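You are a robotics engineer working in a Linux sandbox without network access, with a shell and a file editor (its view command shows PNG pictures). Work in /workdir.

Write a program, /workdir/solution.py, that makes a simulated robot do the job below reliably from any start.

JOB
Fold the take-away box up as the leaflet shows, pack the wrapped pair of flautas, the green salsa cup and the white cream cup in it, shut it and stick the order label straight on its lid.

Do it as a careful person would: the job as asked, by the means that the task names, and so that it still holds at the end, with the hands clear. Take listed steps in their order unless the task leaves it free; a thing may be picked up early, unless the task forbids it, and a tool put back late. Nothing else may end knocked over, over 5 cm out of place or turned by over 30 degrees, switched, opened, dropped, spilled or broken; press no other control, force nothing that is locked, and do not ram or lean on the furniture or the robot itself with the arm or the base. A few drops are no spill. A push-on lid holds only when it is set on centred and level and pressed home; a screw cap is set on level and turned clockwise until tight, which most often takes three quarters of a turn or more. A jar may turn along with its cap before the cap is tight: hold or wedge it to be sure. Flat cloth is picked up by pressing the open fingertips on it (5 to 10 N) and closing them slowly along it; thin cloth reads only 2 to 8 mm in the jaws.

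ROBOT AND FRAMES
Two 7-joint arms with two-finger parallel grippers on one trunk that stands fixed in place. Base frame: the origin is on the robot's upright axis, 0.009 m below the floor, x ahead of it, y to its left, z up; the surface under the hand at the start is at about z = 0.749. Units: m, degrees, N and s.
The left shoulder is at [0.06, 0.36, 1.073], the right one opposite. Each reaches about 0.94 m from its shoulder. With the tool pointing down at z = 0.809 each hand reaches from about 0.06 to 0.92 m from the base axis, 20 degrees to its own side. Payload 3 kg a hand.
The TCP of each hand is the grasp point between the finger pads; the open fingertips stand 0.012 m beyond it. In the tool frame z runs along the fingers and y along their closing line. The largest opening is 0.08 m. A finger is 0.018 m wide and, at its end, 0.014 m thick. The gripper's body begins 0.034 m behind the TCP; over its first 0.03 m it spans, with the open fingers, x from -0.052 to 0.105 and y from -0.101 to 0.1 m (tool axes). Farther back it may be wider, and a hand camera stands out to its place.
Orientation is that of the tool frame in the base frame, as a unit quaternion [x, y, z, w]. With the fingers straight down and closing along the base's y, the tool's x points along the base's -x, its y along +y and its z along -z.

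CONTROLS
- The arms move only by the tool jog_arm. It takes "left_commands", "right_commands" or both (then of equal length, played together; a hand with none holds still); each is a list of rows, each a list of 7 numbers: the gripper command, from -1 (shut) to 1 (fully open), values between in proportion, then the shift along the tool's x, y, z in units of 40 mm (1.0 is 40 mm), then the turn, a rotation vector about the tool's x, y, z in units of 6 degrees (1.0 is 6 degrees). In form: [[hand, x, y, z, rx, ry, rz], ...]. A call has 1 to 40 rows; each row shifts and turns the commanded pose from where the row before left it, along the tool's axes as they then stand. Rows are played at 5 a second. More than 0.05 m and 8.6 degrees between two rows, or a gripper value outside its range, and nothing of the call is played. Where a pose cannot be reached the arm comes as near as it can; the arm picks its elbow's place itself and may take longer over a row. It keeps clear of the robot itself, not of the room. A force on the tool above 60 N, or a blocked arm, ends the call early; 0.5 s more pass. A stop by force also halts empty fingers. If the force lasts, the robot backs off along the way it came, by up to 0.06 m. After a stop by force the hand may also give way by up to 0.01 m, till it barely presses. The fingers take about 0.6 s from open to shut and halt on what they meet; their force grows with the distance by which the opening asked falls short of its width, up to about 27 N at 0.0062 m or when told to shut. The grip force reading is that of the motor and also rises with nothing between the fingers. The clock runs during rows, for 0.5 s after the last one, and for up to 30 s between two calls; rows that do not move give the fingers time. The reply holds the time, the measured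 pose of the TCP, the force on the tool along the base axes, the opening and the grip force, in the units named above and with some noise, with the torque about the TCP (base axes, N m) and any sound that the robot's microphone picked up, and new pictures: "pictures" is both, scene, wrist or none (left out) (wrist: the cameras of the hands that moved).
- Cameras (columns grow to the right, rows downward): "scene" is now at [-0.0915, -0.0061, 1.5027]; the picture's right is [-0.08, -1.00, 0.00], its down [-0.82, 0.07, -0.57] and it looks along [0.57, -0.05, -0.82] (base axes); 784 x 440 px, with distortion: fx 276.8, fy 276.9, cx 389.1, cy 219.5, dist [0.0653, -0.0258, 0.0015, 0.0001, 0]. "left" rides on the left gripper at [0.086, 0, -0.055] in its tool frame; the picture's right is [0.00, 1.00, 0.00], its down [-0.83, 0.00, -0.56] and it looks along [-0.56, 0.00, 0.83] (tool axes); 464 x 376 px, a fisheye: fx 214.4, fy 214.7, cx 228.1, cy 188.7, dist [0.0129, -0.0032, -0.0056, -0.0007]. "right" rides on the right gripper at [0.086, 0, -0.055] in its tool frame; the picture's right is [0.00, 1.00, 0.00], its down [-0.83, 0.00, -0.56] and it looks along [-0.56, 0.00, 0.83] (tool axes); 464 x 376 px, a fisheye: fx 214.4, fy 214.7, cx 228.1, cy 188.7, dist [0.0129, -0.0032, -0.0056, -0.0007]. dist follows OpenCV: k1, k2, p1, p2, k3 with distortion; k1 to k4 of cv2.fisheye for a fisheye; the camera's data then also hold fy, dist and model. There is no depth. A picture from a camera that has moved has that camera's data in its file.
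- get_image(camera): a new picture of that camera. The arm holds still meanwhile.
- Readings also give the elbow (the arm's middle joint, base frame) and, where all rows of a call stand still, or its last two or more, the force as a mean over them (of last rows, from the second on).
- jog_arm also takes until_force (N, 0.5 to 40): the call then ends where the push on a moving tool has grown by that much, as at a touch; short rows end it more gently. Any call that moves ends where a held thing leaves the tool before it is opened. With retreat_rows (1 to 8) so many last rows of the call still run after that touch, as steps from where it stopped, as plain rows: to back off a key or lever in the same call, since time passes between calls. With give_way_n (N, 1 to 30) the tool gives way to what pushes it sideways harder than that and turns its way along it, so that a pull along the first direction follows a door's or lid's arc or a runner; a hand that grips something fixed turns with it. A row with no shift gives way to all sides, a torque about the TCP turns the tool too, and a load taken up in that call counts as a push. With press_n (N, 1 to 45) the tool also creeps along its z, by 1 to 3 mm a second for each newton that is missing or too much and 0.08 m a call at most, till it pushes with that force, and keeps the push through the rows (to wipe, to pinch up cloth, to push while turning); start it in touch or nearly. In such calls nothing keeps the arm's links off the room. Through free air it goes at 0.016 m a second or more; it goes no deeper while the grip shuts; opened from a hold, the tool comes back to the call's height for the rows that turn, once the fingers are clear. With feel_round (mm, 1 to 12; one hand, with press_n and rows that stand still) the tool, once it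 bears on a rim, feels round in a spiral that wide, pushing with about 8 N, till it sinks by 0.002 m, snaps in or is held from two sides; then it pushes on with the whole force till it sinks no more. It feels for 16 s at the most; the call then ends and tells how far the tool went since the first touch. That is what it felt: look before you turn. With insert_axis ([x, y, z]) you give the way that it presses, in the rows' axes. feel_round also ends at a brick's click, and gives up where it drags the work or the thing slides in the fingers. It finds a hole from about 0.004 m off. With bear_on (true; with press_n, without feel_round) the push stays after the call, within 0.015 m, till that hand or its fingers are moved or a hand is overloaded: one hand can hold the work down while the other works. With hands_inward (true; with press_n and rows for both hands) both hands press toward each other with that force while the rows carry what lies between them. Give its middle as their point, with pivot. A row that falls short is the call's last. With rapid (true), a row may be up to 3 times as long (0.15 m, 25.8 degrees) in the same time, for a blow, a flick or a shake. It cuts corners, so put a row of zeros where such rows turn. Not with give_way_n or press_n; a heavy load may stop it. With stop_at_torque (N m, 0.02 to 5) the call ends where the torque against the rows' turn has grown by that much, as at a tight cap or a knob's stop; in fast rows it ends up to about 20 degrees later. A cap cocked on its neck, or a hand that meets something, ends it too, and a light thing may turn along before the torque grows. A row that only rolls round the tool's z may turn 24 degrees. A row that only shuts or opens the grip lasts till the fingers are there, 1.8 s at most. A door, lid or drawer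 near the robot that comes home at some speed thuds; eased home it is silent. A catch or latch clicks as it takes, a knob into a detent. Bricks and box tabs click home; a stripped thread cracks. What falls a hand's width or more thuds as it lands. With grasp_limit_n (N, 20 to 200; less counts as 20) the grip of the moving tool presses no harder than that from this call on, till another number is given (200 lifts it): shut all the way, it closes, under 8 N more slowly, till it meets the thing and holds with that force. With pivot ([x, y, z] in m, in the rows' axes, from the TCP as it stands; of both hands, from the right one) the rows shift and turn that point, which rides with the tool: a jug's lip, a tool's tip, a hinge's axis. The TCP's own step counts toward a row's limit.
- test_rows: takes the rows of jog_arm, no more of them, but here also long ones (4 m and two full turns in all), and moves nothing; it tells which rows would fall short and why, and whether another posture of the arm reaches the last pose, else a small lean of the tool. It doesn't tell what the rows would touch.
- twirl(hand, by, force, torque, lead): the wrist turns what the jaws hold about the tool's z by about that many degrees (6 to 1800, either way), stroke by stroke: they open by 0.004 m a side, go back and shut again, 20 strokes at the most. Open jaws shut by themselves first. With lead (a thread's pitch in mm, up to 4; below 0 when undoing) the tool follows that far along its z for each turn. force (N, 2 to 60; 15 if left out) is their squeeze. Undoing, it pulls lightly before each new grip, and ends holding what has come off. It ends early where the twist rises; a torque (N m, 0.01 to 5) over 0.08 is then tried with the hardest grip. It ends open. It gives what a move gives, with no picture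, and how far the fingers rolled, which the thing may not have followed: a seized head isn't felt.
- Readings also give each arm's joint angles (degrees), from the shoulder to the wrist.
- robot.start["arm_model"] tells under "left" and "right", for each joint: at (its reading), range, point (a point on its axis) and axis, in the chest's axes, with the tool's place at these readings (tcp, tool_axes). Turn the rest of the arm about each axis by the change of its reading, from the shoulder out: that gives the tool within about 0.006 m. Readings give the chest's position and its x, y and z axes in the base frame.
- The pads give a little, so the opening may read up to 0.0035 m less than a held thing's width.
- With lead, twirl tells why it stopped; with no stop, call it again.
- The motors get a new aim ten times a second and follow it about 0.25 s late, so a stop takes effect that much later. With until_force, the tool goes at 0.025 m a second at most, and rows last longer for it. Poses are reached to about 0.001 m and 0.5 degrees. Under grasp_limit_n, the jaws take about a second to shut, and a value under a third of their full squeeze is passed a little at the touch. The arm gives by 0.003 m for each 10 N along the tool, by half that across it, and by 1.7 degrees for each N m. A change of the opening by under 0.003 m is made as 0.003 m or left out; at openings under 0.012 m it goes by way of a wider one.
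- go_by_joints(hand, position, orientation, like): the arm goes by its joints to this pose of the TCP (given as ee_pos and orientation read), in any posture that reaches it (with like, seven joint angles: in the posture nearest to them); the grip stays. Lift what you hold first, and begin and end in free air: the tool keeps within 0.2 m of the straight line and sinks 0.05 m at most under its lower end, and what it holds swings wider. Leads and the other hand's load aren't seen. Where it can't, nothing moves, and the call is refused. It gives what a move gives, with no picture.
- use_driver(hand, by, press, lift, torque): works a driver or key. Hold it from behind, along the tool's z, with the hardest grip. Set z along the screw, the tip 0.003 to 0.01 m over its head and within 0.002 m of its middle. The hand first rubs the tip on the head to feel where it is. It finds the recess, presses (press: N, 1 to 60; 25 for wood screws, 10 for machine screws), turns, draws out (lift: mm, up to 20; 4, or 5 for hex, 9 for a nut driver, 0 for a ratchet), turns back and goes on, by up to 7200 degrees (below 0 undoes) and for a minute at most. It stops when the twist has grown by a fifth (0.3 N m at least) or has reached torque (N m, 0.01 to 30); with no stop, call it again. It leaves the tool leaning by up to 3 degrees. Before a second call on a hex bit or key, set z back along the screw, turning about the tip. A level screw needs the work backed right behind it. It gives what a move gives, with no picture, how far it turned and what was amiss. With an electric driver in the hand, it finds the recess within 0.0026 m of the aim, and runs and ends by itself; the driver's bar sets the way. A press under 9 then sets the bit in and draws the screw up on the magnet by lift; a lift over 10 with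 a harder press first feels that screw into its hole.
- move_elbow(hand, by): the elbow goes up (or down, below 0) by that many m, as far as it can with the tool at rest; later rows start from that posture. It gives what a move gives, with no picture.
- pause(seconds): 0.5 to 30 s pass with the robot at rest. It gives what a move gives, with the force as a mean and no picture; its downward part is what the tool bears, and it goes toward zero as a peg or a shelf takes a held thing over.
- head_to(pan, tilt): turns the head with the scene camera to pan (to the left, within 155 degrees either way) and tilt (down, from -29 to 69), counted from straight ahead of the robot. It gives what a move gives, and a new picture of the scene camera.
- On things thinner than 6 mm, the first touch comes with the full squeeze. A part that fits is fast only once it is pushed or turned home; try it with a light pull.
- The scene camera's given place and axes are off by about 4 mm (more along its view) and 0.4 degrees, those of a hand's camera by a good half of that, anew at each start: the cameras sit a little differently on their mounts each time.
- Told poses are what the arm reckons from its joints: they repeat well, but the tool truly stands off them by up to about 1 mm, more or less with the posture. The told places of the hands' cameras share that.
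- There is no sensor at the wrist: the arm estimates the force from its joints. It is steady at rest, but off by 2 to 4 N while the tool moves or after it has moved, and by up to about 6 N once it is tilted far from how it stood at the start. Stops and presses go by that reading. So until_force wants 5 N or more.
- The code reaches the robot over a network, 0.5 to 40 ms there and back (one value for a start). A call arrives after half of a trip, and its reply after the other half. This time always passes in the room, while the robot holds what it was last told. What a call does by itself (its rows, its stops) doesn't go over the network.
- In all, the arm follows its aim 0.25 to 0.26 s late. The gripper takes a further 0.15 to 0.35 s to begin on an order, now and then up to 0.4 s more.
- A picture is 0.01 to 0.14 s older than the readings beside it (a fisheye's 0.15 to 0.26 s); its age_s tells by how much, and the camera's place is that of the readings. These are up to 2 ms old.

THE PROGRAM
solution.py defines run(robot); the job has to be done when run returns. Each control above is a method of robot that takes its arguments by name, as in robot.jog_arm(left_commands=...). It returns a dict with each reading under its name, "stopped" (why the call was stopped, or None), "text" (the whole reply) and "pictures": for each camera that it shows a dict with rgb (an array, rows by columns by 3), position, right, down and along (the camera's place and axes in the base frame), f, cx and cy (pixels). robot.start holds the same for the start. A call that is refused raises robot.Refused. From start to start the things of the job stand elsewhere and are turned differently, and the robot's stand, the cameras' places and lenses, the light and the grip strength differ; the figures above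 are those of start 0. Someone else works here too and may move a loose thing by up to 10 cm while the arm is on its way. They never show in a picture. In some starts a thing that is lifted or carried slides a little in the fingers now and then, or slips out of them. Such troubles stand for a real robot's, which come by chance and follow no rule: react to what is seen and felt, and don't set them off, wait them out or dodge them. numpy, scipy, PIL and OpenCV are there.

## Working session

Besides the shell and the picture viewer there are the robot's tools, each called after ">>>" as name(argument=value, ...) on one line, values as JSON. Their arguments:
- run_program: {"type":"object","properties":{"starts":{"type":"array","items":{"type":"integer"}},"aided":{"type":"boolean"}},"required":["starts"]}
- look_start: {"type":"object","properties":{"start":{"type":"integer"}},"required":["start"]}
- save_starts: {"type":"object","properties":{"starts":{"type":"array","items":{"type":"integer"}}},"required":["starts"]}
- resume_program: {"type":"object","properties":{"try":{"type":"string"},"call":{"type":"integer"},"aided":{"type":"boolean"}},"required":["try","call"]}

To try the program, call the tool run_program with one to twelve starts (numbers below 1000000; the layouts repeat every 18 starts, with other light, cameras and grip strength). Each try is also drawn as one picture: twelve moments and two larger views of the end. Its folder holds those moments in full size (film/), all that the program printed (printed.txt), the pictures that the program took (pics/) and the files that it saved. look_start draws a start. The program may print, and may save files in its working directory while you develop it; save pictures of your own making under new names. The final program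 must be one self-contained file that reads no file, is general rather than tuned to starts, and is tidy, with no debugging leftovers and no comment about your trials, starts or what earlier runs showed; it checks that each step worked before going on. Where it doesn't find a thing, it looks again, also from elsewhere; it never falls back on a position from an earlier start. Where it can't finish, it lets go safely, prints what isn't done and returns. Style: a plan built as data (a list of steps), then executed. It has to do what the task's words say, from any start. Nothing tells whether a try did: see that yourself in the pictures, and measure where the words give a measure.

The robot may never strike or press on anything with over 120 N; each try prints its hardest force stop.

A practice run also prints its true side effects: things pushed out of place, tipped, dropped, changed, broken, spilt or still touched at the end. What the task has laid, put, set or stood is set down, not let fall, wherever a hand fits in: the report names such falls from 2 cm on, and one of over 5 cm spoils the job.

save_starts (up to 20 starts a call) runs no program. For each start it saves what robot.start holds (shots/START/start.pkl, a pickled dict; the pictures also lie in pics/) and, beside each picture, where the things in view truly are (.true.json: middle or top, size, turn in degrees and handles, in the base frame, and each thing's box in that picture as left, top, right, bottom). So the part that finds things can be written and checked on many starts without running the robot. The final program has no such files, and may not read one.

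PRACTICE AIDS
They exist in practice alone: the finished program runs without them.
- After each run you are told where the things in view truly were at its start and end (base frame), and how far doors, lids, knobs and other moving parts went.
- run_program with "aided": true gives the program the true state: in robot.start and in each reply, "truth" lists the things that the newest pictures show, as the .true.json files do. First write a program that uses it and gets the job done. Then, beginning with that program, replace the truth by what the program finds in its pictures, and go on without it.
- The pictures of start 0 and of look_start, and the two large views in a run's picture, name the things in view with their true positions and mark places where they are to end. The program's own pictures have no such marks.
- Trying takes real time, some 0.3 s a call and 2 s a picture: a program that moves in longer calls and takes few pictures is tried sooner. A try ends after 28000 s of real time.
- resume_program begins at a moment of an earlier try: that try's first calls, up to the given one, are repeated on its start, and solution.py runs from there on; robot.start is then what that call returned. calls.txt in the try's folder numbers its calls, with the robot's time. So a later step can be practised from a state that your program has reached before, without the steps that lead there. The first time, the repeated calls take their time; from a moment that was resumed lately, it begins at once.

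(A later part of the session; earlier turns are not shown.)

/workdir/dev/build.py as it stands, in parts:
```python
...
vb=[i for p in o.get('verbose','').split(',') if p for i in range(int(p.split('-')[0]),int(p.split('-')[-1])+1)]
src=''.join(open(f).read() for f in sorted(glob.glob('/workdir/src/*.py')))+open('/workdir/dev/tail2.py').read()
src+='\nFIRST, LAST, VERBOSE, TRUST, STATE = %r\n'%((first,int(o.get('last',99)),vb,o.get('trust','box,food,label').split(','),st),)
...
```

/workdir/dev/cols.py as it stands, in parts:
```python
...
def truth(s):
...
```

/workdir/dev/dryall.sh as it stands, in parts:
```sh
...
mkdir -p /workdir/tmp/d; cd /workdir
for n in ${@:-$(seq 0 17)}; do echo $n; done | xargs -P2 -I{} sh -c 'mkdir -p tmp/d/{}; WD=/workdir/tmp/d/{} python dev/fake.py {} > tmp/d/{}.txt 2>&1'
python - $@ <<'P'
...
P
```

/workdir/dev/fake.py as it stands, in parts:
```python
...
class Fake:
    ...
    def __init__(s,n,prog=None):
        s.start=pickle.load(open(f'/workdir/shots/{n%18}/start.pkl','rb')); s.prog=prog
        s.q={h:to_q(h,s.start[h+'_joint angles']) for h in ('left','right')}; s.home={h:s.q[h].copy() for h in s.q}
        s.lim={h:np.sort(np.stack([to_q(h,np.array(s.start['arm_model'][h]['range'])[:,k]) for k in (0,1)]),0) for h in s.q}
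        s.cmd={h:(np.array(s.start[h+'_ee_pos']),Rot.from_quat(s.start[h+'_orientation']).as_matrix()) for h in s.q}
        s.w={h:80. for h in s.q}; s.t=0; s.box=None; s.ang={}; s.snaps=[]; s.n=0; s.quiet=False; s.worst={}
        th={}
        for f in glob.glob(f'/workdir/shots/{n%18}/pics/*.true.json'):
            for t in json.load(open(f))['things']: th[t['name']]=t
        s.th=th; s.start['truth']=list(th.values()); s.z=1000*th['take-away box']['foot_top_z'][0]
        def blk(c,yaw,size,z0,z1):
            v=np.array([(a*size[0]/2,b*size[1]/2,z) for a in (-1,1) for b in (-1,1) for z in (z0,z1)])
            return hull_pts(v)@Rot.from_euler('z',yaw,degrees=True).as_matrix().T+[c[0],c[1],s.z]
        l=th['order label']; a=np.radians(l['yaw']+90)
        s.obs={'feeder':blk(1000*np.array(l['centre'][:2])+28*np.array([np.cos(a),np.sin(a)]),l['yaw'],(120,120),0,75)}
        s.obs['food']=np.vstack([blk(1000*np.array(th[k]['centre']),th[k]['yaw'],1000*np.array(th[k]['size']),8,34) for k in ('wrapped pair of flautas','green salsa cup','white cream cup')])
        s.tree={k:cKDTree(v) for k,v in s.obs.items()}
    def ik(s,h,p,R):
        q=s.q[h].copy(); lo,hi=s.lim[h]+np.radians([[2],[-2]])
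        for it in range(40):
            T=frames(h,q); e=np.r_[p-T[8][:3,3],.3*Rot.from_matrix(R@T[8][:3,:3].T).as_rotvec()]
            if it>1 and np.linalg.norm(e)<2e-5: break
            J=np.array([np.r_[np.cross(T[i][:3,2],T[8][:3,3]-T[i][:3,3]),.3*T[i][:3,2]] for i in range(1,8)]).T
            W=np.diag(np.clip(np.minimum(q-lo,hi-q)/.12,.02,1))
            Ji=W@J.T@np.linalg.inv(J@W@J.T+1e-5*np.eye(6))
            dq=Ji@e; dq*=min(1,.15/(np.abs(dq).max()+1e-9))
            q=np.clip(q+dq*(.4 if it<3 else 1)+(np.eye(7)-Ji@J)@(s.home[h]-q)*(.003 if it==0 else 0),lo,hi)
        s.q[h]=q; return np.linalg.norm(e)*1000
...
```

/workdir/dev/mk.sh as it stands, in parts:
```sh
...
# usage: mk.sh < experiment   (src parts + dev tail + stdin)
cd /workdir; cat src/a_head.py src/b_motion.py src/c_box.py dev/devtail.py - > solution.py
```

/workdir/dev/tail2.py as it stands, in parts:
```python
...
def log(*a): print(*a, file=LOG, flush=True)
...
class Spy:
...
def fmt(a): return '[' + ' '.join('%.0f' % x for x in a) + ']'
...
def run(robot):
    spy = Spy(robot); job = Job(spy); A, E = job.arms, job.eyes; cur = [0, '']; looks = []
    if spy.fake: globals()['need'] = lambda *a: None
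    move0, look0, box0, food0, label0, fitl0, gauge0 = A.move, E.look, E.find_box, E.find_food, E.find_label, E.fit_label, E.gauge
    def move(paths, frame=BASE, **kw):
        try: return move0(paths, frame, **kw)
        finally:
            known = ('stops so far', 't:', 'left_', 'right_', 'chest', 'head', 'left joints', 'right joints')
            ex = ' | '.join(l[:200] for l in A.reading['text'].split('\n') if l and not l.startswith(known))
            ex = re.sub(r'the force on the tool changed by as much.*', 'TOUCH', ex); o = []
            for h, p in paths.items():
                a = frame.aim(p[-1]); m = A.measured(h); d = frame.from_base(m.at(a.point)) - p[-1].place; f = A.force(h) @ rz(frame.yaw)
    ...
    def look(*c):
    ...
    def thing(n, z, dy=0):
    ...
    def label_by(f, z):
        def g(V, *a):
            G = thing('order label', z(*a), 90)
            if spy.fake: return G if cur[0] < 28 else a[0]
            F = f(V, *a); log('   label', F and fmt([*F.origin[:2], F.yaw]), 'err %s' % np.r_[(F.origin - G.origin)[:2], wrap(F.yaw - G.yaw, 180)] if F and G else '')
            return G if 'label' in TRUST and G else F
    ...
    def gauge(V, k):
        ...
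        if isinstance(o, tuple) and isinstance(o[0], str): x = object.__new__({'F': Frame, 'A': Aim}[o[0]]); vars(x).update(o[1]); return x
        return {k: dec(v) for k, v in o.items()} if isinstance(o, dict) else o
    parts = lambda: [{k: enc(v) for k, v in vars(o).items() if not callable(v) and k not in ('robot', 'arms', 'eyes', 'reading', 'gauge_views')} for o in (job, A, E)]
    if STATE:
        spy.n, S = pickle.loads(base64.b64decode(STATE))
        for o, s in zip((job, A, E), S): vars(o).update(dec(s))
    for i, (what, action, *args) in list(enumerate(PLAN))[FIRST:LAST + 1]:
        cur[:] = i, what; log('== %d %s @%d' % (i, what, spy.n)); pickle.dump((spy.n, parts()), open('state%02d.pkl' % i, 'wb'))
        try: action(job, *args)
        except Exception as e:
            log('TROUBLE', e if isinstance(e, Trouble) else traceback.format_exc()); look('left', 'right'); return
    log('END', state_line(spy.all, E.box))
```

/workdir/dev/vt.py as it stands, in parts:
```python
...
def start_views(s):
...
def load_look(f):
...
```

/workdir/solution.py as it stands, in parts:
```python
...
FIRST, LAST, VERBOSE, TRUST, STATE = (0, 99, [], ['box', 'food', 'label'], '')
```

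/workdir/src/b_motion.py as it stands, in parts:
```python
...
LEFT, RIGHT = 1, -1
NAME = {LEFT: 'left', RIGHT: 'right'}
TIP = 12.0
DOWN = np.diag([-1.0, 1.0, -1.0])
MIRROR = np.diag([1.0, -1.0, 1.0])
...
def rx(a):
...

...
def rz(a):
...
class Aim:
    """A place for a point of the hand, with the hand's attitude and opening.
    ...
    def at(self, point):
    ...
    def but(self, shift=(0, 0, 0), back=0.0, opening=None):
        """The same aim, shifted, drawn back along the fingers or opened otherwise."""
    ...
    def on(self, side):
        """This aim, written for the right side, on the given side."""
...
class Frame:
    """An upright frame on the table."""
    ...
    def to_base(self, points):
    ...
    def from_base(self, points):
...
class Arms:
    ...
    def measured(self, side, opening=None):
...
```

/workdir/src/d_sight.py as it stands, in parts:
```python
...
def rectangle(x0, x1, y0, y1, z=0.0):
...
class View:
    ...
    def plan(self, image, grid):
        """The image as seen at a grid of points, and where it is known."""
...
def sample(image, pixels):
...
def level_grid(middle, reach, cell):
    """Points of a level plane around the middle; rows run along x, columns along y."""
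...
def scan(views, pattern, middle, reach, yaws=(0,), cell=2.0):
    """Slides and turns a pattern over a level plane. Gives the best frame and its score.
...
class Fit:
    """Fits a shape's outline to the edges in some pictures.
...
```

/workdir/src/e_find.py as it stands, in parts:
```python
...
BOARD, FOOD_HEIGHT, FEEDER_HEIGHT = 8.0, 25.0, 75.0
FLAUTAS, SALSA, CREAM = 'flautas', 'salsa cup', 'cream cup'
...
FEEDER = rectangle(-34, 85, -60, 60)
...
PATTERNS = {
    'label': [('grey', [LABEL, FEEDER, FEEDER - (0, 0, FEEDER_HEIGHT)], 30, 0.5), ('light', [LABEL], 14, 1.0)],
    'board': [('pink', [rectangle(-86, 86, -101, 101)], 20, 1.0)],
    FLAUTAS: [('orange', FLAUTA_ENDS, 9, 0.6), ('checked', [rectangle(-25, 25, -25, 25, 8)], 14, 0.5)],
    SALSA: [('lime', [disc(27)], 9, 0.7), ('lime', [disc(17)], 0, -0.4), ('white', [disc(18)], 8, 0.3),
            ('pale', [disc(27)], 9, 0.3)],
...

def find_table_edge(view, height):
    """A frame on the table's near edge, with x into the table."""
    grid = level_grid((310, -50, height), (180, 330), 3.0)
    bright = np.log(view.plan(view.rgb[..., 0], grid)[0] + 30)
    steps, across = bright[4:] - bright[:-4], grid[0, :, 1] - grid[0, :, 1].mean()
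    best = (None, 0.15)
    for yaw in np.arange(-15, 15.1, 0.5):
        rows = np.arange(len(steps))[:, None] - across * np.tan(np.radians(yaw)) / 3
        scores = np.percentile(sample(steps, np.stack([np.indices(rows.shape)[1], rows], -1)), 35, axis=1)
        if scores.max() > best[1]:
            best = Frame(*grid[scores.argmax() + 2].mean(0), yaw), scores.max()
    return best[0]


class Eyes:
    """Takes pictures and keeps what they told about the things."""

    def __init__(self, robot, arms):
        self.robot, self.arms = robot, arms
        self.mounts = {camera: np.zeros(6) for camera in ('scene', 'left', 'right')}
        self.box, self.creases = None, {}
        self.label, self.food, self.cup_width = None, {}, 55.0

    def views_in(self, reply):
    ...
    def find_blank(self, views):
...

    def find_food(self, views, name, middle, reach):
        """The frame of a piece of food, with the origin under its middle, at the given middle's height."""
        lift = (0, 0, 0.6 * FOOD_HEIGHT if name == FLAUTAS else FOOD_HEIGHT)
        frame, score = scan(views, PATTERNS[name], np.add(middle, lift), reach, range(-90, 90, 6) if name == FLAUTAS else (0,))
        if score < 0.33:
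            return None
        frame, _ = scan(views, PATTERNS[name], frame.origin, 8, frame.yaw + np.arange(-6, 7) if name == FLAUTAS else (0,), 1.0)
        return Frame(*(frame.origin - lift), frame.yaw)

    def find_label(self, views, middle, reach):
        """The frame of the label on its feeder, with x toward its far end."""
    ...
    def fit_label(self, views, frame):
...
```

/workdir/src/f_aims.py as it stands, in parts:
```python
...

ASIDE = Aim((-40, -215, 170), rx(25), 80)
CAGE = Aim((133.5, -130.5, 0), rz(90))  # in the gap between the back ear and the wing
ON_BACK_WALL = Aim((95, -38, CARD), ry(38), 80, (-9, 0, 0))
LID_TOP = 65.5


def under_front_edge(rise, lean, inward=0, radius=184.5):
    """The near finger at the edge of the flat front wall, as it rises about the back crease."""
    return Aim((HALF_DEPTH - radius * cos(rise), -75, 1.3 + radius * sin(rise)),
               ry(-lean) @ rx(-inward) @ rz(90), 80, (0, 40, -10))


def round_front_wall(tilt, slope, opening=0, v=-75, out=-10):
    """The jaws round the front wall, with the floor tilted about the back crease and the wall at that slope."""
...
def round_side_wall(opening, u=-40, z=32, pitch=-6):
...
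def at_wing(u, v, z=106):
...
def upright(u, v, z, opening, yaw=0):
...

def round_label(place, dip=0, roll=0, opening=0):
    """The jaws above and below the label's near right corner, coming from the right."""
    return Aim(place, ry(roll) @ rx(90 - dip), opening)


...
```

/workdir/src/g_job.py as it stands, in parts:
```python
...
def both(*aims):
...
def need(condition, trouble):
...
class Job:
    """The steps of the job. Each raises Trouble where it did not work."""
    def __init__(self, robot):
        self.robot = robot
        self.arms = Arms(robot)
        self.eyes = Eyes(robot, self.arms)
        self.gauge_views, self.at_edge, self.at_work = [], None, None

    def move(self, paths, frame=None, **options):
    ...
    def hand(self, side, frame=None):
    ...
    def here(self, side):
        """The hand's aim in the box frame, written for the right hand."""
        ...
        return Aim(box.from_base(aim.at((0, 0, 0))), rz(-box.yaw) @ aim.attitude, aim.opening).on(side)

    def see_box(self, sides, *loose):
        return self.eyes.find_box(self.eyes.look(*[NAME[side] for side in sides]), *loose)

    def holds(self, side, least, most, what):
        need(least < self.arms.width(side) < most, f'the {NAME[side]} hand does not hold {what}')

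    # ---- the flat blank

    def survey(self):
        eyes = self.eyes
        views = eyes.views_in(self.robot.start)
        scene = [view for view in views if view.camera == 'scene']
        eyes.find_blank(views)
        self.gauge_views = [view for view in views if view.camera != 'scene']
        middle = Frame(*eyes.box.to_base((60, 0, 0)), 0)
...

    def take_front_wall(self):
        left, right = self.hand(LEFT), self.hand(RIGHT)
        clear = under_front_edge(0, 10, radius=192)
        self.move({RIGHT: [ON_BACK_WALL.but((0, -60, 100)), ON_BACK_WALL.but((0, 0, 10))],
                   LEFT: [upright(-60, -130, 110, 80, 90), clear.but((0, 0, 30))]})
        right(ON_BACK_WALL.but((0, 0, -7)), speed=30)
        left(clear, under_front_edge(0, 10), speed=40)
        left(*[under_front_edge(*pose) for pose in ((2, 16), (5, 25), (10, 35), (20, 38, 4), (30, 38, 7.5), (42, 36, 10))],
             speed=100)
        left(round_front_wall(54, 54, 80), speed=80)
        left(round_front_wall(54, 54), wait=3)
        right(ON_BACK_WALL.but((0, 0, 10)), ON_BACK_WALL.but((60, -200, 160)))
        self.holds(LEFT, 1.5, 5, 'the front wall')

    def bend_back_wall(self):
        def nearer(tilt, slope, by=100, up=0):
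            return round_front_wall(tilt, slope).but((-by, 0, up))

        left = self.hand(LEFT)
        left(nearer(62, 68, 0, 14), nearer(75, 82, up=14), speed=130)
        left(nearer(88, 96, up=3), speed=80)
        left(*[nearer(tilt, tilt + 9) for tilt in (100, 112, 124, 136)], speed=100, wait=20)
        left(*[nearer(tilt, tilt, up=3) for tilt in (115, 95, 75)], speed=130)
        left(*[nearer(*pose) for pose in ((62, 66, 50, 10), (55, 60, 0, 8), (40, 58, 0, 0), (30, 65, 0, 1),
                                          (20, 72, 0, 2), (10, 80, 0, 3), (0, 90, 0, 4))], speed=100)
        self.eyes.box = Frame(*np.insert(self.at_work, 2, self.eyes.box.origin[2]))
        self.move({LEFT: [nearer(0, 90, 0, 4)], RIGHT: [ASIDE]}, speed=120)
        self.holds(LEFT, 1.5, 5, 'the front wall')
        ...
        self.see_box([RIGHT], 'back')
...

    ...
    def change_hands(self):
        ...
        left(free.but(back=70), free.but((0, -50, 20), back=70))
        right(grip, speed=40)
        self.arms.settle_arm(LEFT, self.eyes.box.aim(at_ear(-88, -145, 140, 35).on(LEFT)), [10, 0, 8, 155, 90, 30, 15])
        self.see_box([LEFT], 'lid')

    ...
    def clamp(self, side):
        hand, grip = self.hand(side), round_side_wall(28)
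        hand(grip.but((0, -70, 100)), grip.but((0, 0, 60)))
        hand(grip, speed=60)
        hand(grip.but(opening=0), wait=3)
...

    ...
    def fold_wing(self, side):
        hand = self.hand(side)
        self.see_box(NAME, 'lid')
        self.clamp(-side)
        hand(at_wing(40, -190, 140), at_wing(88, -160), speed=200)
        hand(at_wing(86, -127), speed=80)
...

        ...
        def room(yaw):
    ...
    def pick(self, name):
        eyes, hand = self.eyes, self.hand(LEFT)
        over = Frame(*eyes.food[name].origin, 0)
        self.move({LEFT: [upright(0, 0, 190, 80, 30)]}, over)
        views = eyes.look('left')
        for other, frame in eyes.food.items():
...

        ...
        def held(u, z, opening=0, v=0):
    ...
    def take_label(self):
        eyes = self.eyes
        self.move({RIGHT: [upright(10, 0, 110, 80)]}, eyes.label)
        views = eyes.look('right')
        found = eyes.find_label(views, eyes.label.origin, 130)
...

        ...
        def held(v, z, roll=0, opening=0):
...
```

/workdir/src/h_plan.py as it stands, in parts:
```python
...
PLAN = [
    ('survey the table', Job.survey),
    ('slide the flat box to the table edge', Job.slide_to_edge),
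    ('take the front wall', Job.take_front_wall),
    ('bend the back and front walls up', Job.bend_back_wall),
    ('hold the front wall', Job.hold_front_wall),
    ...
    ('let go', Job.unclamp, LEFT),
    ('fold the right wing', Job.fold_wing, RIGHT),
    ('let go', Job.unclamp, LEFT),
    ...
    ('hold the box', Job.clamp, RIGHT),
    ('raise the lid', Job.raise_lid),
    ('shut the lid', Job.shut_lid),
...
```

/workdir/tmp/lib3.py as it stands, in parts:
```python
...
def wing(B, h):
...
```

View /workdir/tmp/m.png

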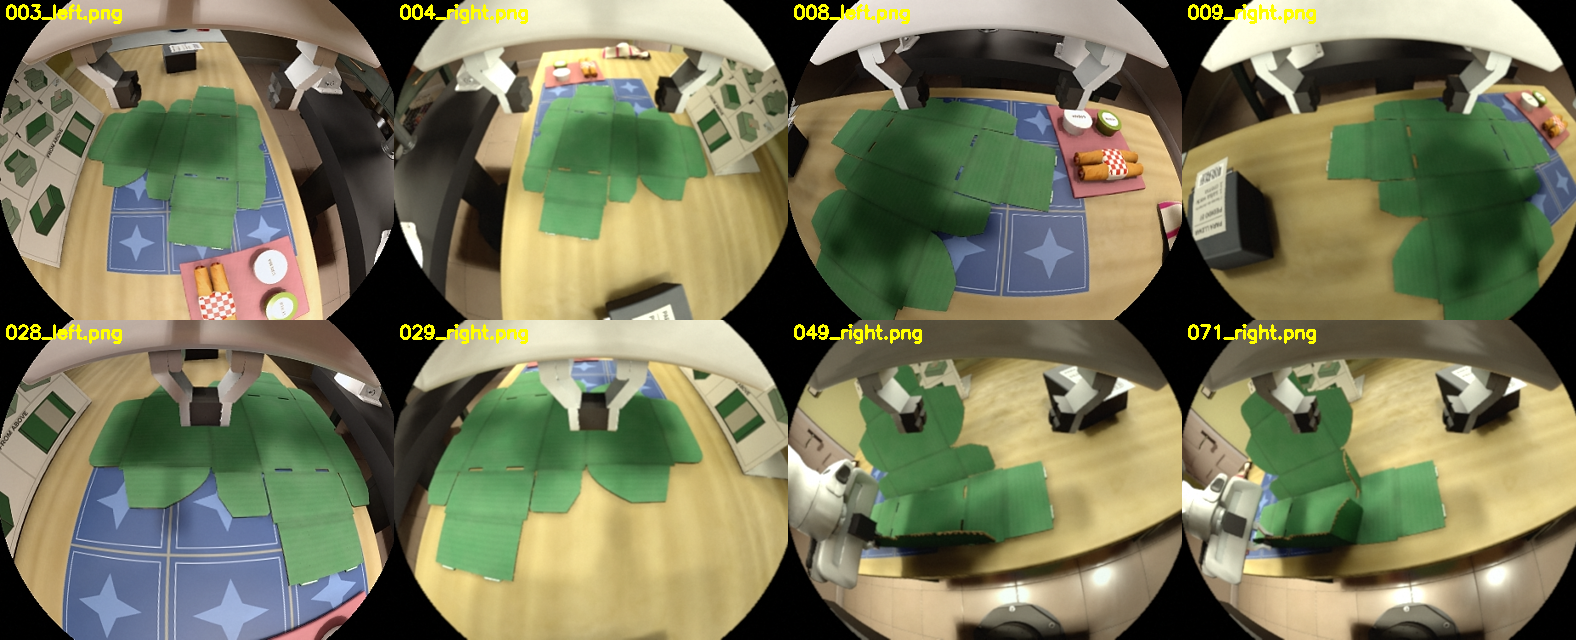

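```bash
cd /workdir && python - <<'E'
s=open('src/e_find.py').read()
old=s[s.index("def find_table_edge"):s.index("class Eyes")]
new='''def find_table_edge(views, height):
    """A frame on the table's near edge, with x into the table: the straight step in colour that all views share."""
    grid = level_grid((310, -50, height), (180, 330), 3.0)
    steps, weights = 0, 0.5
    for view in views:
        colours, known = view.plan(np.log(view.rgb + 30), grid)
        step, known = colours[4:] - colours[:-4], known[4:] * known[:-4]
        steps, weights = steps + known * np.minimum(np.linalg.norm(step, axis=2) + step[..., 0], 0.5), weights + known
    steps, across = np.float32(steps / weights), grid[0, :, 1] - grid[0, :, 1].mean()
    best = (None, 0.15)
    for yaw in np.arange(-15, 15.1, 0.5):
        rows = np.arange(len(steps))[:, None] - across * np.tan(np.radians(yaw)) / 3
        along = sample(steps, np.stack([np.indices(rows.shape)[1], rows], -1))
        scores = ndimage.uniform_filter1d(np.percentile(along, 25, axis=1), 3)
        if scores.max() > best[1]:
            best = Frame(*grid[scores.argmax() + 2].mean(0), yaw), scores.max()
    return best[0]


def rim(polygon):
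    """Points all along a polygon's outline."""
    return np.vstack(np.linspace(polygon, np.roll(polygon, -1, 0), 40))


'''
s=s.replace(old,new)
s=s.replace("        self.label, self.food, self.cup_width = None, {}, 55.0\n","        self.label, self.board, self.food = None, None, {}\n")
s=s.replace("    def find_food(self","""    def find_board(self, views, middle, reach):
        \"\"\"The corners of the board that the food lies on.\"\"\"
        def shape(values):
            x, y, yaw, length, width = values
            return [Frame(x, y, middle[2], yaw).to_base(rectangle(-length, length, -width, width, z)) for z in (0, -BOARD)]

        frame, score = scan(views, PATTERNS['board'], middle, reach, range(-90, 90, 6), 5.0)
        if score > 0.25:
            fit = Fit(views, shape, [*frame.origin[:2], frame.yaw, 86, 101], [15, 15, 6, 10, 10], 'pink', (24, 14, 8, 4))
            return shape(fit.values)[0]

    def find_food(self""")
open('src/e_find.py','w').write(s)

s=open('src/f_aims.py').read()
s=s.replace("CAGE = Aim((133.5, -130.5, 0), rz(90))  # in the gap between the back ear and the wing\n","")
s=s.replace("def under_front_edge(",'''# How far the work reaches out to a side at the height of the board or the feeder: v against u.
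FLAP_SWEEP = ((-100, -80, 75, 130), (170, 252, 252, 170))
FLAT_FLAP = ((-72, -62, 62, 72), (160, 238, 238, 160))
WALL_WORK = ((-195, -25, 115, 175), (215, 320, 320, 210))
WING_WORK = ((-70, -50, 105, 125), (210, 330, 330, 210))
OVER_BOARD = ((-120, -30, 105, 140), (220, 275, 275, 220))
PACKING = ((-150, -80, 200, 260), (110, 200, 200, 110))
SHUT_BOX = ((-80, -70, 200, 210), (100, 118, 118, 100))
LABEL_WORK = ((-130, -95, 5, 40), (210, 415, 415, 210))
WALL_GRIP = ((-110, -90, 30, 50), (110, 235, 235, 110))


def in_corner(end, z, slack=0.0):
    """The shut fingers in the blank's corner between the side flap and its back (1) or front (-1) ear."""
    return Aim((end * (75 + slack), -151 - slack, z), rx(-12) @ rz(90), 0, (-9, 0, 0))


def under_front_edge(''').replace("LID_TOP = 65.5\n\n\n#","LID_TOP = 65.5\n\n#")
open('src/f_aims.py','w').write(s)

s=open('src/g_job.py').read()
old=s[s.index("    # ---- the flat blank"):s.index("    def take_front_wall")]
new='''    def roomy_place(self, x, left_reach, right_reach, y=-20.0):
        """The box's frame at that x, as near y as the board and the label feeder allow."""
        board, feeder = rim(self.eyes.board), rim(self.eyes.label.to_base(FEEDER))
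        most = np.min(board[:, 1] - np.interp(board[:, 0] - x, *left_reach))
        least = np.max(feeder[:, 1] + np.interp(feeder[:, 0] - x, *right_reach))
        spare = np.clip((most - least) / 2, 0, 15)
        return Frame(x, min(max(y, least + spare), most - spare), self.eyes.box.origin[2], 0)

    def carry(self, side, left_reach, right_reach):
        """The hand that holds the box slides it to where the next work has room."""
        grip = self.here(side)
        self.eyes.box = self.roomy_place(self.work_x, left_reach, right_reach)
        self.hand(side)(grip, speed=60)

    # ---- the flat blank

    def survey(self):
        eyes = self.eyes
        views = eyes.views_in(self.robot.start)
        scene = [view for view in views if view.camera == 'scene']
        eyes.find_blank(views)
        middle = Frame(*eyes.box.to_base((60, 0, 0)), 0)
        eyes.board = eyes.find_board(scene, middle.to_base((0, 380, BOARD)), 300)
        eyes.label = eyes.find_label(scene, middle.to_base((0, -380, FEEDER_HEIGHT)), 260)
        over = {LEFT: middle.to_base((-60, 380, BOARD)) if eyes.board is None else eyes.board.mean(0),
                RIGHT: eyes.label.origin if eyes.label else middle.to_base((-60, -380, FEEDER_HEIGHT))}
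        self.arms.move({side: [upright(*over[side][:2], middle.origin[2] + 230, 80)] for side in NAME})
        close = eyes.look('left', 'right')
        self.gauge_views = [view for view in views if view.camera != 'scene'] + close
        for aim in (upright(-40, -190, 260, 80, 90), upright(20, -150, 170, 80, 170)):
            self.move(both(aim), middle)
            self.gauge_views += eyes.look('left', 'right')
        eyes.gauge(self.gauge_views, 15)

        table = eyes.box.origin[2]
        self.edge = find_table_edge(scene + self.gauge_views, table)
        eyes.board = eyes.find_board(close[:1], np.append(over[LEFT][:2], table + BOARD), 160)
        eyes.label = eyes.find_label(close[1:], np.append(over[RIGHT][:2], table + FEEDER_HEIGHT), 160)
        need(self.edge and eyes.label and eyes.board is not None, 'the table edge, the board or the label is not to be seen')
        eyes.label = eyes.fit_label(close[1:], eyes.label) or eyes.label
        eyes.food = dict.fromkeys((FLAUTAS, SALSA, CREAM), Frame(*eyes.board.mean(0), 0))

    def slide_to_edge(self):
        """Two fingers in opposite corners of the blank slide it till its front wall overhangs the table."""
        def corners(*poses):
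            return {side: [in_corner(side * turn, z + lift[side], slack) for z, slack in poses] for side in NAME}

        eyes, lift = self.eyes, dict.fromkeys(NAME, 0.0)
        turn = 1 if eyes.box.yaw + eyes.box.origin[1] / 8 > 0 else -1
        self.move(corners((130, 10)))
        self.see_box(NAME)
        for _ in range(4):
            self.move(corners((25, 10)))
            if self.see_box(NAME) < 5:
                break
            self.gauge_views = []
        self.move(corners((7, 10)), speed=60)
        need(self.move(corners((-10, 10)), speed=10, until_force=6), 'the table was not felt')
        self.move({side: [self.here(side).but((0, 0, -1.5))] for side in NAME}, wait=1)
        touch = {side: self.arms.measured(side).at(in_corner(1, 0).point)[2] for side in NAME}
        eyes.box.origin[2] = table = np.mean(list(touch.values()))
        if self.gauge_views:
            eyes.gauge(self.gauge_views, 0.2)
        self.gauge_views, eyes.box.origin[2] = [], table
        lift = {side: touch[side] - table for side in NAME}
        self.move(corners((0, 10), (-0.7, 0)), speed=30)

        goal = eyes.box
        for _ in range(3):
            goal = self.roomy_place(goal.origin[0] + 102 - self.edge.from_base(goal.origin)[0], FLAP_SWEEP, FLAP_SWEEP)
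        goal.yaw, self.work_x = self.edge.yaw, np.clip(450, goal.origin[0] + 5, goal.origin[0] + 95)
        way = np.linspace([*eyes.box.origin, eyes.box.yaw], [*goal.origin, goal.yaw], 11)[1:]
        self.arms.move({side: [Frame(*pose).aim(aims[0].on(side)) for pose in way]
                        for side, aims in corners((-0.7, 0)).items()}, speed=70)
        eyes.box = goal
        self.move(corners((0, 6), (130, 6)), speed=100)
        need(self.see_box(NAME) < 10, 'the flat box did not follow to the table edge')

'''
s=s.replace(old,new)
s=s.replace("        self.gauge_views, self.at_edge, self.at_work = [], None, None\n","        self.gauge_views, self.edge, self.work_x = [], None, None\n")
s=s.replace("self.eyes.box = Frame(*np.insert(self.at_work, 2, self.eyes.box.origin[2]))","self.eyes.box = self.roomy_place(self.work_x, FLAT_FLAP, WALL_WORK)")
s=s.replace("""        right(grip, speed=40)
        self.arms.settle_arm""","""        self.eyes.box = self.roomy_place(self.work_x, OVER_BOARD, WALL_GRIP)
        right(grip, speed=60)
        self.arms.settle_arm""")
s=s.replace("""        self.see_box(NAME, 'lid')
        self.clamp(-side)
        hand(at_wing(40""","""        hand(at_wing(40""")
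s=s.replace("""        hand, grip = self.hand(side), round_side_wall(28)
""","""        hand, grip = self.hand(side), round_side_wall(28)
        self.see_box(NAME, 'lid')
""")
s=s.replace("by=100, up=0","by=120, up=0")
open('src/g_job.py','w').write(s)

s=open('src/h_plan.py').read()
old=s[s.index("    ('fold the right wing'"):s.index("    ('raise the lid'")]
new="""    ('hold the left wall', Job.clamp, LEFT),
    ('make room', Job.carry, LEFT, SHUT_BOX, WING_WORK),
    ('fold the right wing', Job.fold_wing, RIGHT),
    ('let go', Job.unclamp, LEFT),
    ('hold the right wall', Job.clamp, RIGHT),
    ('make room', Job.carry, RIGHT, OVER_BOARD, WALL_GRIP),
    ('fold the left wing', Job.fold_wing, LEFT),
    ('make room', Job.carry, RIGHT, PACKING, WALL_GRIP),
    ('fold the tuck flap', Job.fold_tuck),
    ('let go', Job.unclamp, RIGHT),
    ('pack the flautas', Job.pack_flautas),
    ('pack the salsa cup', Job.pack_cup, SALSA, 30),
    ('pack the cream cup', Job.pack_cup, CREAM, -30),
    ('hold the right wall', Job.clamp, RIGHT),
    ('make room', Job.carry, RIGHT, SHUT_BOX, LABEL_WORK),
"""
s=s.replace(old,new)
open('src/h_plan.py','w').write(s)
s=open('dev/tail2.py').read()
s=s.replace("G if cur[0] < 28 else a[0]","G if 'press' not in cur[1] else a[0]")
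s=s.replace("    A.move, E.look, E.find_box,","""    board0 = E.find_board
    def find_board(V, middle, reach):
        t = spy.all.get('pink prep board'); G = t and thing('pink prep board', middle[2]).to_base(rectangle(*np.outer(t['size'][:2], (-500, 500)).ravel()))
        if spy.fake: return G
        F = board0(V, middle, reach); log('   board', F is not None and fmt(F.mean(0)), 'err %s' % np.linalg.norm(F[:, None] - G, axis=2).min(1) if t and F is not None else '')
        return G if t and 'food' in TRUST else F
    E.find_board = find_board
    A.move, E.look, E.find_box,""")
open('dev/tail2.py','w').write(s)
E
python dev/build.py; time dev/dryall.sh; python - <<'E'
exec(open('/workdir/dev/vt.py').read())
print(', '.join('%d %s'%(i,p[0]) for i,p in enumerate(PLAN)))
E
```

```text
0 | 2:platform3(lfB) 3:joint2(r4) 4:joint2(r4) 5:joint2(r4) 5:IK-17() 6:feeder12(rbody) 7:feeder9(rw7) 11:arms-34(body/w5) 17:joint3(r4) 18:joint3(r4) 19:joint2(r3) 20:joint2(r3) 21:joint2(r3) 22:joint3(r3) 
1 | 3:IK-573() 3:table-42(lbody) 3:joint2(l4) 4:joint2(l4) 4:IK-602() 4:food5(lbody) 5:food5(lbody) 5:joint2(l4) 6:food4(lbody) 6:joint2(l4) 6:IK-571() 6:feeder12(rbody) 7:food4(lbody) 7:joint2(l4) 8:food4(lbody) 8:joint2(l4) 9:food2(lbody) 9:joint2(l4) 9:IK-572() 11:arms-11(body/w5) 
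2 |  TROUBLE Traceback (most recent call last):
AttributeError: 'NoneType' object has no attribute 'mean'

3 | 1:platform0(lfB) 1:joint2(l4) 1:IK-32() 2:platform0(lfB) 2:joint2(l1) 2:IK-17() 3:joint2(l2) 3:IK-22() 4:joint2(r4) 5:joint2(r4) 5:IK-100() 6:joint2(r4) 7:joint2(r5) 7:IK-27() 10:joint2(l4) 11:joint2(l4) 11:arms-11(body/w5) 12:joint2(r4) 12:IK-119() 13:joint2(r3) 14:joint2(r3) 14:IK-2() 15:joint2(r3) 16:joint2(r3) 17:joint2(r3) 17:IK-112() 18:joint2(r3) 18:IK-9() 19:joint2(l4) 19:IK-119() 20:joint2(l4) 21:joint2(l4) 22:joint3(l4) 24:joint2(r4) 24:IK-27() 25:joint2(r2) 25:IK-28() 26:joint2(r2) 27:joint2(r2) 28:joint2(r2) 28:IK-21() 31:joint2(r4) 31:IK-27() 32:joint2(r2) 33:joint2(r2) 33:IK-37() 34:joint2(r2) 
4 | 3:joint2(l1) 3:IK-13() 4:joint4(l2) 6:joint4(l2) 7:feeder12(rw7) 7:joint2(r5) 29:arms10(body/w7) 33:joint2(r2) 
5 | 5:joint3(r4) 6:feeder11(rbody) 7:feeder6(rw7) 11:arms7(body/w5) 
6 | 1:feeder2(rbody) 1:joint2(r4) 1:IK-9() 2:joint2(r1) 2:platform6(lbody) 3:joint2(l1) 3:IK-100() 5:joint2(r4) 6:joint2(r1) 7:joint2(r6) 7:IK-198() 8:joint2(r1) 17:joint2(r2) 26:joint2(l4) 32:joint2(r4) 32:IK-2() 
7 | 3:IK-616() 3:table-42(lbody) 3:food1(lbody) 3:joint2(l4) 4:joint2(l4) 4:IK-606() 5:joint2(l4) 6:joint2(l4) 6:IK-558() 7:joint2(l4) 8:joint2(l4) 9:joint2(l4) 9:IK-561() 11:arms7(body/w5) 
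8 | 1:feeder1(rbody) 1:platform1(rfA) 1:joint2(r4) 1:IK-135() 2:joint2(r1) 2:arms-99(w7/fore) 2:IK-103() 2:platform0(lfB) 3:arms-82(w7/fore) 3:joint2(r4) 3:IK-13() 4:arms9(fore/fore) 4:joint2(r4) 5:joint2(r4) 5:IK-132() 6:joint2(r4) 7:joint2(r5) 11:arms11(body/w5) 12:joint2(r4) 12:IK-11() 13:joint2(r4) 14:joint2(r4) 15:joint2(r4) 16:joint2(r4) 17:joint2(r4) 17:IK-12() 18:joint2(r4) 18:IK-4() 19:joint2(l4) 19:IK-12() 20:joint2(l4) 21:joint3(l4) 24:joint2(r4) 24:IK-12() 25:joint2(r4) 26:joint2(r4) 27:joint2(r4) 28:joint2(r4) 28:IK-12() 31:joint2(r4) 31:IK-10() 32:joint2(r1) 33:joint2(r4) 33:IK-24() 34:arms-11(fore/fore) 34:joint2(r4) 
9 | 1:joint2(r4) 1:platform8(rfA) 1:IK-74() 2:joint2(l4) 2:IK-12() 2:platform0(lfB) 3:joint2(r4) 3:IK-3() 4:joint2(r4) 5:joint2(r2) 5:IK-235() 5:table-60(rblock) 5:platform0(rbody) 6:joint2(r4) 7:joint2(r7) 7:IK-235() 8:joint2(r1) 10:joint2(l4) 11:joint2(l4) 12:joint2(r4) 12:IK-8() 13:joint2(r2) 14:joint2(r2) 15:joint2(r2) 16:joint2(r2) 17:joint2(r2) 17:IK-3() 18:joint2(r4) 18:IK-1() 19:joint2(l4) 20:joint2(l4) 21:joint3(l4) 22:joint3(l4) 24:joint2(r4) 24:IK-3() 25:joint2(r4) 26:joint2(r4) 27:joint2(r4) 28:joint2(r4) 31:joint2(r4) 31:IK-3() 32:joint2(r2) 33:joint2(r2) 33:IK-14() 34:joint2(r2) 
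10 |  TROUBLE Traceback (most recent call last):
AttributeError: 'NoneType' object has no attribute 'mean'

11 | 1:platform2(lfB) 1:joint2(l4) 1:IK-28() 2:joint2(l4) 2:platform0(lfB) 3:joint2(l1) 3:IK-11() 4:joint2(r4) 5:joint2(r4) 5:IK-95() 6:joint2(r4) 7:joint2(r5) 7:IK-21() 9:joint4(l4) 10:joint2(l4) 10:IK-24() 11:joint2(l4) 11:arms1(body/w5) 12:joint2(r4) 12:IK-95() 13:joint2(r3) 14:joint2(r3) 14:IK-4() 15:joint2(r3) 16:joint2(r3) 17:joint2(r3) 17:IK-95() 18:joint2(r3) 18:IK-1() 19:joint2(l4) 19:IK-102() 20:joint2(l4) 21:joint2(l4) 21:IK-1() 22:joint2(l4) 23:joint4(l4) 24:joint2(r4) 24:IK-15() 25:joint2(r2) 26:joint2(r2) 27:joint2(r2) 28:joint2(r2) 28:IK-9() 31:joint2(r4) 31:IK-15() 32:joint2(r2) 33:joint2(r2) 33:IK-26() 34:joint2(r2) 
12 | 7:feeder8(rw7) 
13 | 7:feeder10(rw7) 7:joint2(r5) 7:IK-12() 11:arms7(body/w5) 33:table-7(rbody) 
14 | 7:feeder6(rw7) 
15 | 1:feeder1(rcam) 1:joint3(r4) 11:arms-11(body/w5) 33:table-8(rbody) 
16 | 11:arms6(body/w5) 
17 | 3:IK-19() 7:feeder11(rw7) 11:arms4(body/w5) 
0 survey the table, 1 slide the flat box to the table edge, 2 take the front wall, 3 bend the back and front walls up, 4 hold the front wall, 5 fold the right ears, 6 raise the right side, 7 square the right side, 8 lock the right side, 9 change hands, 10 fold the left ears, 11 raise the left side, 12 stand the left side, 13 lock the left side, 14 let go, 15 hold the left wall, 16 make room, 17 fold the right wing, 18 let go, 19 hold the right wall, 20 make room, 21 fold the left wing, 22 make room, 23 fold the tuck flap, 24 let go, 25 pack the flautas, 26 pack the salsa cup, 27 pack the cream cup, 28 hold the right wall, 29 make room, 30 raise the lid, 31 shut the lid, 32 take the label, 33 lay the label, 34 press the label
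real	2m7.819s
user	4m5.873s
sys	0m1.876s
```

```bash
cd /workdir && python - <<'E'
s=open('src/e_find.py').read()
s=s.replace("grid = level_grid((310, -50, height), (180, 330), 3.0)","grid = level_grid((345, -50, height), (165, 330), 3.0)")
open('src/e_find.py','w').write(s)
s=open('dev/fake.py').read()
s=s.replace("for f in glob.glob(f'/workdir/shots/{n%18}/pics/*.true.json'):","for f in sum([glob.glob(f'/workdir/shots/{n%18+k}/pics/*.true.json') for k in (36,18,0)],[]):")
open('dev/fake.py','w').write(s)
E
cat > tmp/ed.py <<'E'
exec(open('/workdir/dev/vt.py').read())
for s in range(18):
    o=[]
    for k in (0,18,36):
        V=start_views(s+k); z=1000*truth(s+k)['take-away box']['foot_top_z'][0]
        for vs in ([V['scene']],list(V.values())):
            e=find_table_edge(vs,z); o.append('%4.0f %5.1f'%(e.origin[0],e.yaw) if e else 'None')
    print(s,' | '.join(o))
V=list(start_views(14).values())+[v for k in (0,1) for v in load_look('/workdir/runs/064_start14/look00%d.pkl'%k)['views']]
e=find_table_edge(V,740); print(e.origin,e.yaw)
E
python tmp/ed.py
```

```text
0  216  -4.5 |  216  -4.5 |  219  -4.5 |  219  -4.5 |  222  -4.0 |  222  -4.0
1  339  -5.5 |  345  -3.0 |  339  -5.5 |  345  -3.0 |  333  -5.5 |  342  -2.5
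2  333  -6.0 |  339  -3.5 |  333  -6.0 |  342  -3.5 |  324  -6.5 |  333  -4.0
3  243   4.0 |  243   4.0 |  255   4.0 |  255   4.0 |  261   4.5 |  261   4.5
4  309  -5.0 |  306  -4.5 |  306  -5.0 |  306  -5.0 |  300  -4.5 |  300  -4.5
5  234   1.5 |  234   1.5 |  237   1.5 |  237   1.5 |  237   0.0 |  237   0.0
6  231  -6.5 |  231  -6.0 |  234  -5.5 |  234  -5.5 |  237  -6.0 |  237  -6.0
7  375  -9.5 |  378  -7.5 |  375  -9.0 |  375  -9.0 |  366  -9.5 |  318  -6.5
8  288  -5.0 |  267  -5.0 |  282  -7.0 |  282  -7.0 |  270  -5.0 |  291  -6.0
9  318   0.0 |  321   2.5 |  315   0.0 |  315   1.0 |  309   0.0 |  315   2.5
10  345  -3.5 |  348  -0.5 |  339  -3.0 |  339  -3.0 |  339  -3.0 |  342   0.0
11  318   2.0 |  291   1.5 |  324   2.5 |  294   2.0 |  318   2.5 |  291   1.5
12  390   1.0 |  390   2.5 |  375   1.0 |  333   3.5 |  390   0.0 |  399   3.0
13  345  -1.0 |  351   1.0 |  339  -1.0 |  351   0.5 |  342  -1.0 |  351   1.0
14  327   2.0 |  336   5.0 |  330   3.0 |  333   6.0 |  318   2.5 |  330   4.5
15  342  -8.0 |  306  -6.0 |  339  -7.5 |  306  -6.0 |  354  -8.0 |  318  -6.5
16  303  -2.5 |  303  -2.5 |  303  -3.0 |  303  -2.5 |  309  -2.5 |  309  -2.5
17  351  -1.5 |  348  -0.5 |  348  -1.5 |  357   1.0 |  357  -1.5 |  357   1.5
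[336. -50. 740.] 5.0
```

```bash
cd /workdir && python - <<'E'
s=open('src/g_job.py').read()
s=s.replace("find_table_edge(scene + self.gauge_views, table)","find_table_edge(scene + self.gauge_views[4:], table)")
open('src/g_job.py','w').write(s)
s=open('dev/tail2.py').read()
s=s.replace("        try: action(job, *args)\n","        try:\n            action(job, *args)\n            if i == 0: log('   edge', job.edge.origin, job.edge.yaw)\n")
open('dev/tail2.py','w').write(s)
s=open('dev/fake.py').read()
s=s.replace("q=s.q[h].copy(); lo,hi=s.lim[h]+np.radians([[2],[-2]])","q=s.q[h].copy(); lo,hi=s.lim[h]+np.radians([[1],[-1]]); hi[3]=-np.radians(32)")
open('dev/fake.py','w').write(s)
E
python dev/build.py; time dev/dryall.sh
```

```text
0 | 2:platform5(lfB) 3:joint2(r4) 4:joint2(r4) 5:joint1(r4) 5:IK-5() 6:feeder12(rbody) 7:feeder9(rw7) 33:joint1(r2) 34:joint3(r4) 
1 | 3:table-57(lbody) 3:IK-189() 6:feeder12(rbody) 11:arms-12(body/w5) 
2 | 3:table-96(lbody) 3:IK-317() 7:feeder-4(rw7) 11:arms-11(body/w5) 33:table-8(rbody) 
3 | 3:joint1(l1) 7:feeder9(rw7) 25:joint1(l4) 25:IK-18() 
4 | 3:joint1(l1) 3:IK-7() 6:joint4(l2) 7:feeder12(rw7) 7:joint2(r5) 29:arms10(body/w7) 33:joint1(r2) 
5 | 5:joint3(r4) 6:feeder12(rbody) 7:feeder6(rw7) 11:arms7(body/w5) 
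6 | 1:feeder2(rbody) 1:joint1(r4) 2:joint1(r1) 2:platform6(lbody) 3:joint1(l1) 3:IK-91() 5:joint2(r4) 6:joint1(r1) 7:joint1(r6) 7:IK-193() 8:joint1(r1) 17:joint1(r2) 26:joint1(l4) 26:IK-7() 32:joint1(r4) 32:IK-2() 
7 | 3:table-97(lbody) 3:IK-309() 11:arms6(body/w5) 
8 | 1:feeder1(rbody) 1:joint1(r4) 1:IK-6() 2:arms-25(fore2/fore) 11:arms2(body/w5) 
9 | 3:joint1(l1) 7:feeder7(rw7) 
10 | 7:feeder9(rw7) 11:arms13(body/w5) 
11 | 3:joint1(l1) 
12 | 7:feeder8(rw7) 
13 | 7:feeder10(rw7) 7:joint1(r5) 7:IK-8() 11:arms12(body/w5) 33:table-7(rbody) 
14 | 7:feeder6(rw7) 
15 | 1:feeder1(rcam) 11:arms-9(body/w5) 33:table-8(rbody) 
16 | 11:arms6(body/w5) 
17 | 3:table-18(lbody) 3:IK-99() 7:feeder12(rw7) 11:arms5(body/w5) 
real	2m17.510s
user	4m29.129s
sys	0m1.960s
```

```bash
cd /workdir && python - <<'E'
s=open('src/f_aims.py').read()
s=s.replace("def under_front_edge(",'''def in_gap(z, slack=0.0):
    """The shut fingers in the blank's gap between the back ear and the wing."""
    return Aim((133.5 + 0.4 * slack, -130.5 - 1.1 * slack, z), rz(90))


def under_front_edge(''')
s=s.replace("ASIDE = Aim((-40, -215, 170)","ASIDE = Aim((-20, -205, 170)")
open('src/f_aims.py','w').write(s)
s=open('src/b_motion.py').read()
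s=s.replace("TIP = 12.0\n","SHOULDER = {LEFT: np.array([60.0, 360.0]), RIGHT: np.array([60.0, -360.0])}\nTIP = 12.0\n")
open('src/b_motion.py','w').write(s)
s=open('src/g_job.py').read()
s=s.replace('''        """Two fingers in opposite corners of the blank slide it till its front wall overhangs the table."""
        def corners(*poses):
            return {side: [in_corner(side * turn, z + lift[side], slack) for z, slack in poses] for side in NAME}
''','''        """The hands, set into notches of the blank, slide it till its front wall overhangs the table."""
        def corners(*poses):
            return {side: [(in_corner(-side, *pose) if turned_right else in_gap(*pose)).but((0, 0, lift[side]))
                           for pose in poses] for side in NAME}
''')
s=s.replace("        turn = 1 if eyes.box.yaw + eyes.box.origin[1] / 8 > 0 else -1\n","        turned_right = eyes.box.yaw < -12\n")
s=s.replace("touch = {side: self.arms.measured(side).at(in_corner(1, 0).point)[2] for side in NAME}","touch = {side: self.arms.measured(side).at((-9, 0, 0))[2] for side in NAME}")
old=s[s.index("        def nearer("):s.index("        self.holds(LEFT, 1.5, 5, 'the front wall')\n        self.eyes.creases.update(front=90")]
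new='''        def held(tilt, slope, up=0, share=1.0):
            return round_front_wall(tilt, slope).but((-share * nearer, 0, up))

        left = self.hand(LEFT)
        ahead, across = self.eyes.box.to_base((275, 37, 0))[:2] - SHOULDER[LEFT]
        nearer = np.clip(ahead - np.sqrt(max(730 ** 2 - across ** 2, 0)), 0, 125)  # keeps the wrist within reach
        left(held(62, 68, 14, 0), held(75, 82, 14), speed=130)
        left(held(88, 96, 3), speed=80)
        left(held(100, 109), held(112, 116), held(124, 118), held(136, 120), speed=100, wait=20)
        left(held(115, 110, 3), held(95, 95, 3), held(75, 75, 3), speed=130)
        left(*[held(*pose) for pose in ((62, 66, 10, 0.5), (55, 60, 8, 0), (40, 58, 0, 0), (30, 65, 1, 0),
                                        (20, 72, 2, 0), (10, 80, 3, 0), (0, 90, 4, 0))], speed=100)
        self.eyes.box = self.roomy_place(self.work_x, FLAT_FLAP, WALL_WORK)
        self.move({LEFT: [held(0, 90, 4, 0)], RIGHT: [ASIDE]}, speed=120)
'''
s=s.replace(old,new)
s=s.replace("""        self.arms.move({side: [upright(*over[side][:2], middle.origin[2] + 230, 80)] for side in NAME})""","""        self.arms.move({side: [looking_at(side, over[side], middle.origin[2] + 220)] for side in NAME})""")
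s=s.replace("""        over = Frame(*eyes.food[name].origin, 0)
        self.move({LEFT: [upright(0, 0, 190, 80, 30)]}, over)
""","""        self.arms.move({LEFT: [looking_at(LEFT, eyes.food[name].origin, eyes.box.origin[2] + 190)]})
""")
s=s.replace("""        self.move({RIGHT: [upright(10, 0, 110, 80)]}, eyes.label)
""","""        self.arms.move({RIGHT: [looking_at(RIGHT, eyes.label.origin, eyes.label.origin[2] + 110)]})
""")
open('src/g_job.py','w').write(s)
s=open('src/f_aims.py').read()
s=s.replace("def round_label(",'''def looking_at(side, place, z):
    """In the base frame: the open hand over a place, or beyond it where that is too near the shoulder."""
    x, y = place[:2] - SHOULDER[side]
    return upright(*SHOULDER[side] + (max(x + 10, np.sqrt(max(350 ** 2 - y ** 2, 0))), y), z, 80)


def round_label(''')
open('src/f_aims.py','w').write(s)
E
python dev/build.py; time dev/dryall.sh
```

```text
0 | 2:platform5(lfB) 5:joint1(r4) 5:IK-7() 6:feeder12(rbody) 7:feeder9(rw7) 33:joint1(r2) 
1 | 6:feeder12(rbody) 11:arms-8(body/w5) 
2 | 7:feeder-4(rw7) 11:arms-11(body/w5) 33:table-8(rbody) 
3 | 7:feeder9(rw7) 25:joint1(l4) 25:IK-18() 
4 | 7:feeder12(rw7) 7:joint2(r5) 29:arms10(body/w7) 
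5 | 5:joint3(r4) 6:feeder12(rbody) 7:feeder6(rw7) 11:arms7(body/w5) 
6 | 2:platform6(lbody) 26:joint1(l4) 26:IK-7() 32:joint1(r4) 33:joint1(r2) 
7 | 11:arms7(body/w5) 
8 |  
9 | 7:feeder7(rw7) 
10 | 7:feeder9(rw7) 
11 |  
12 | 7:feeder8(rw7) 
13 | 7:feeder10(rw7) 7:joint1(r5) 7:IK-8() 11:arms12(body/w5) 33:table-7(rbody) 
14 | 7:feeder6(rw7) 
15 | 11:arms-2(body/w5) 33:table-8(rbody) 
16 | 11:arms5(body/w5) 
17 | 7:feeder12(rw7) 11:arms6(body/w5) 
real	2m36.051s
user	4m55.826s
sys	0m2.186s
```

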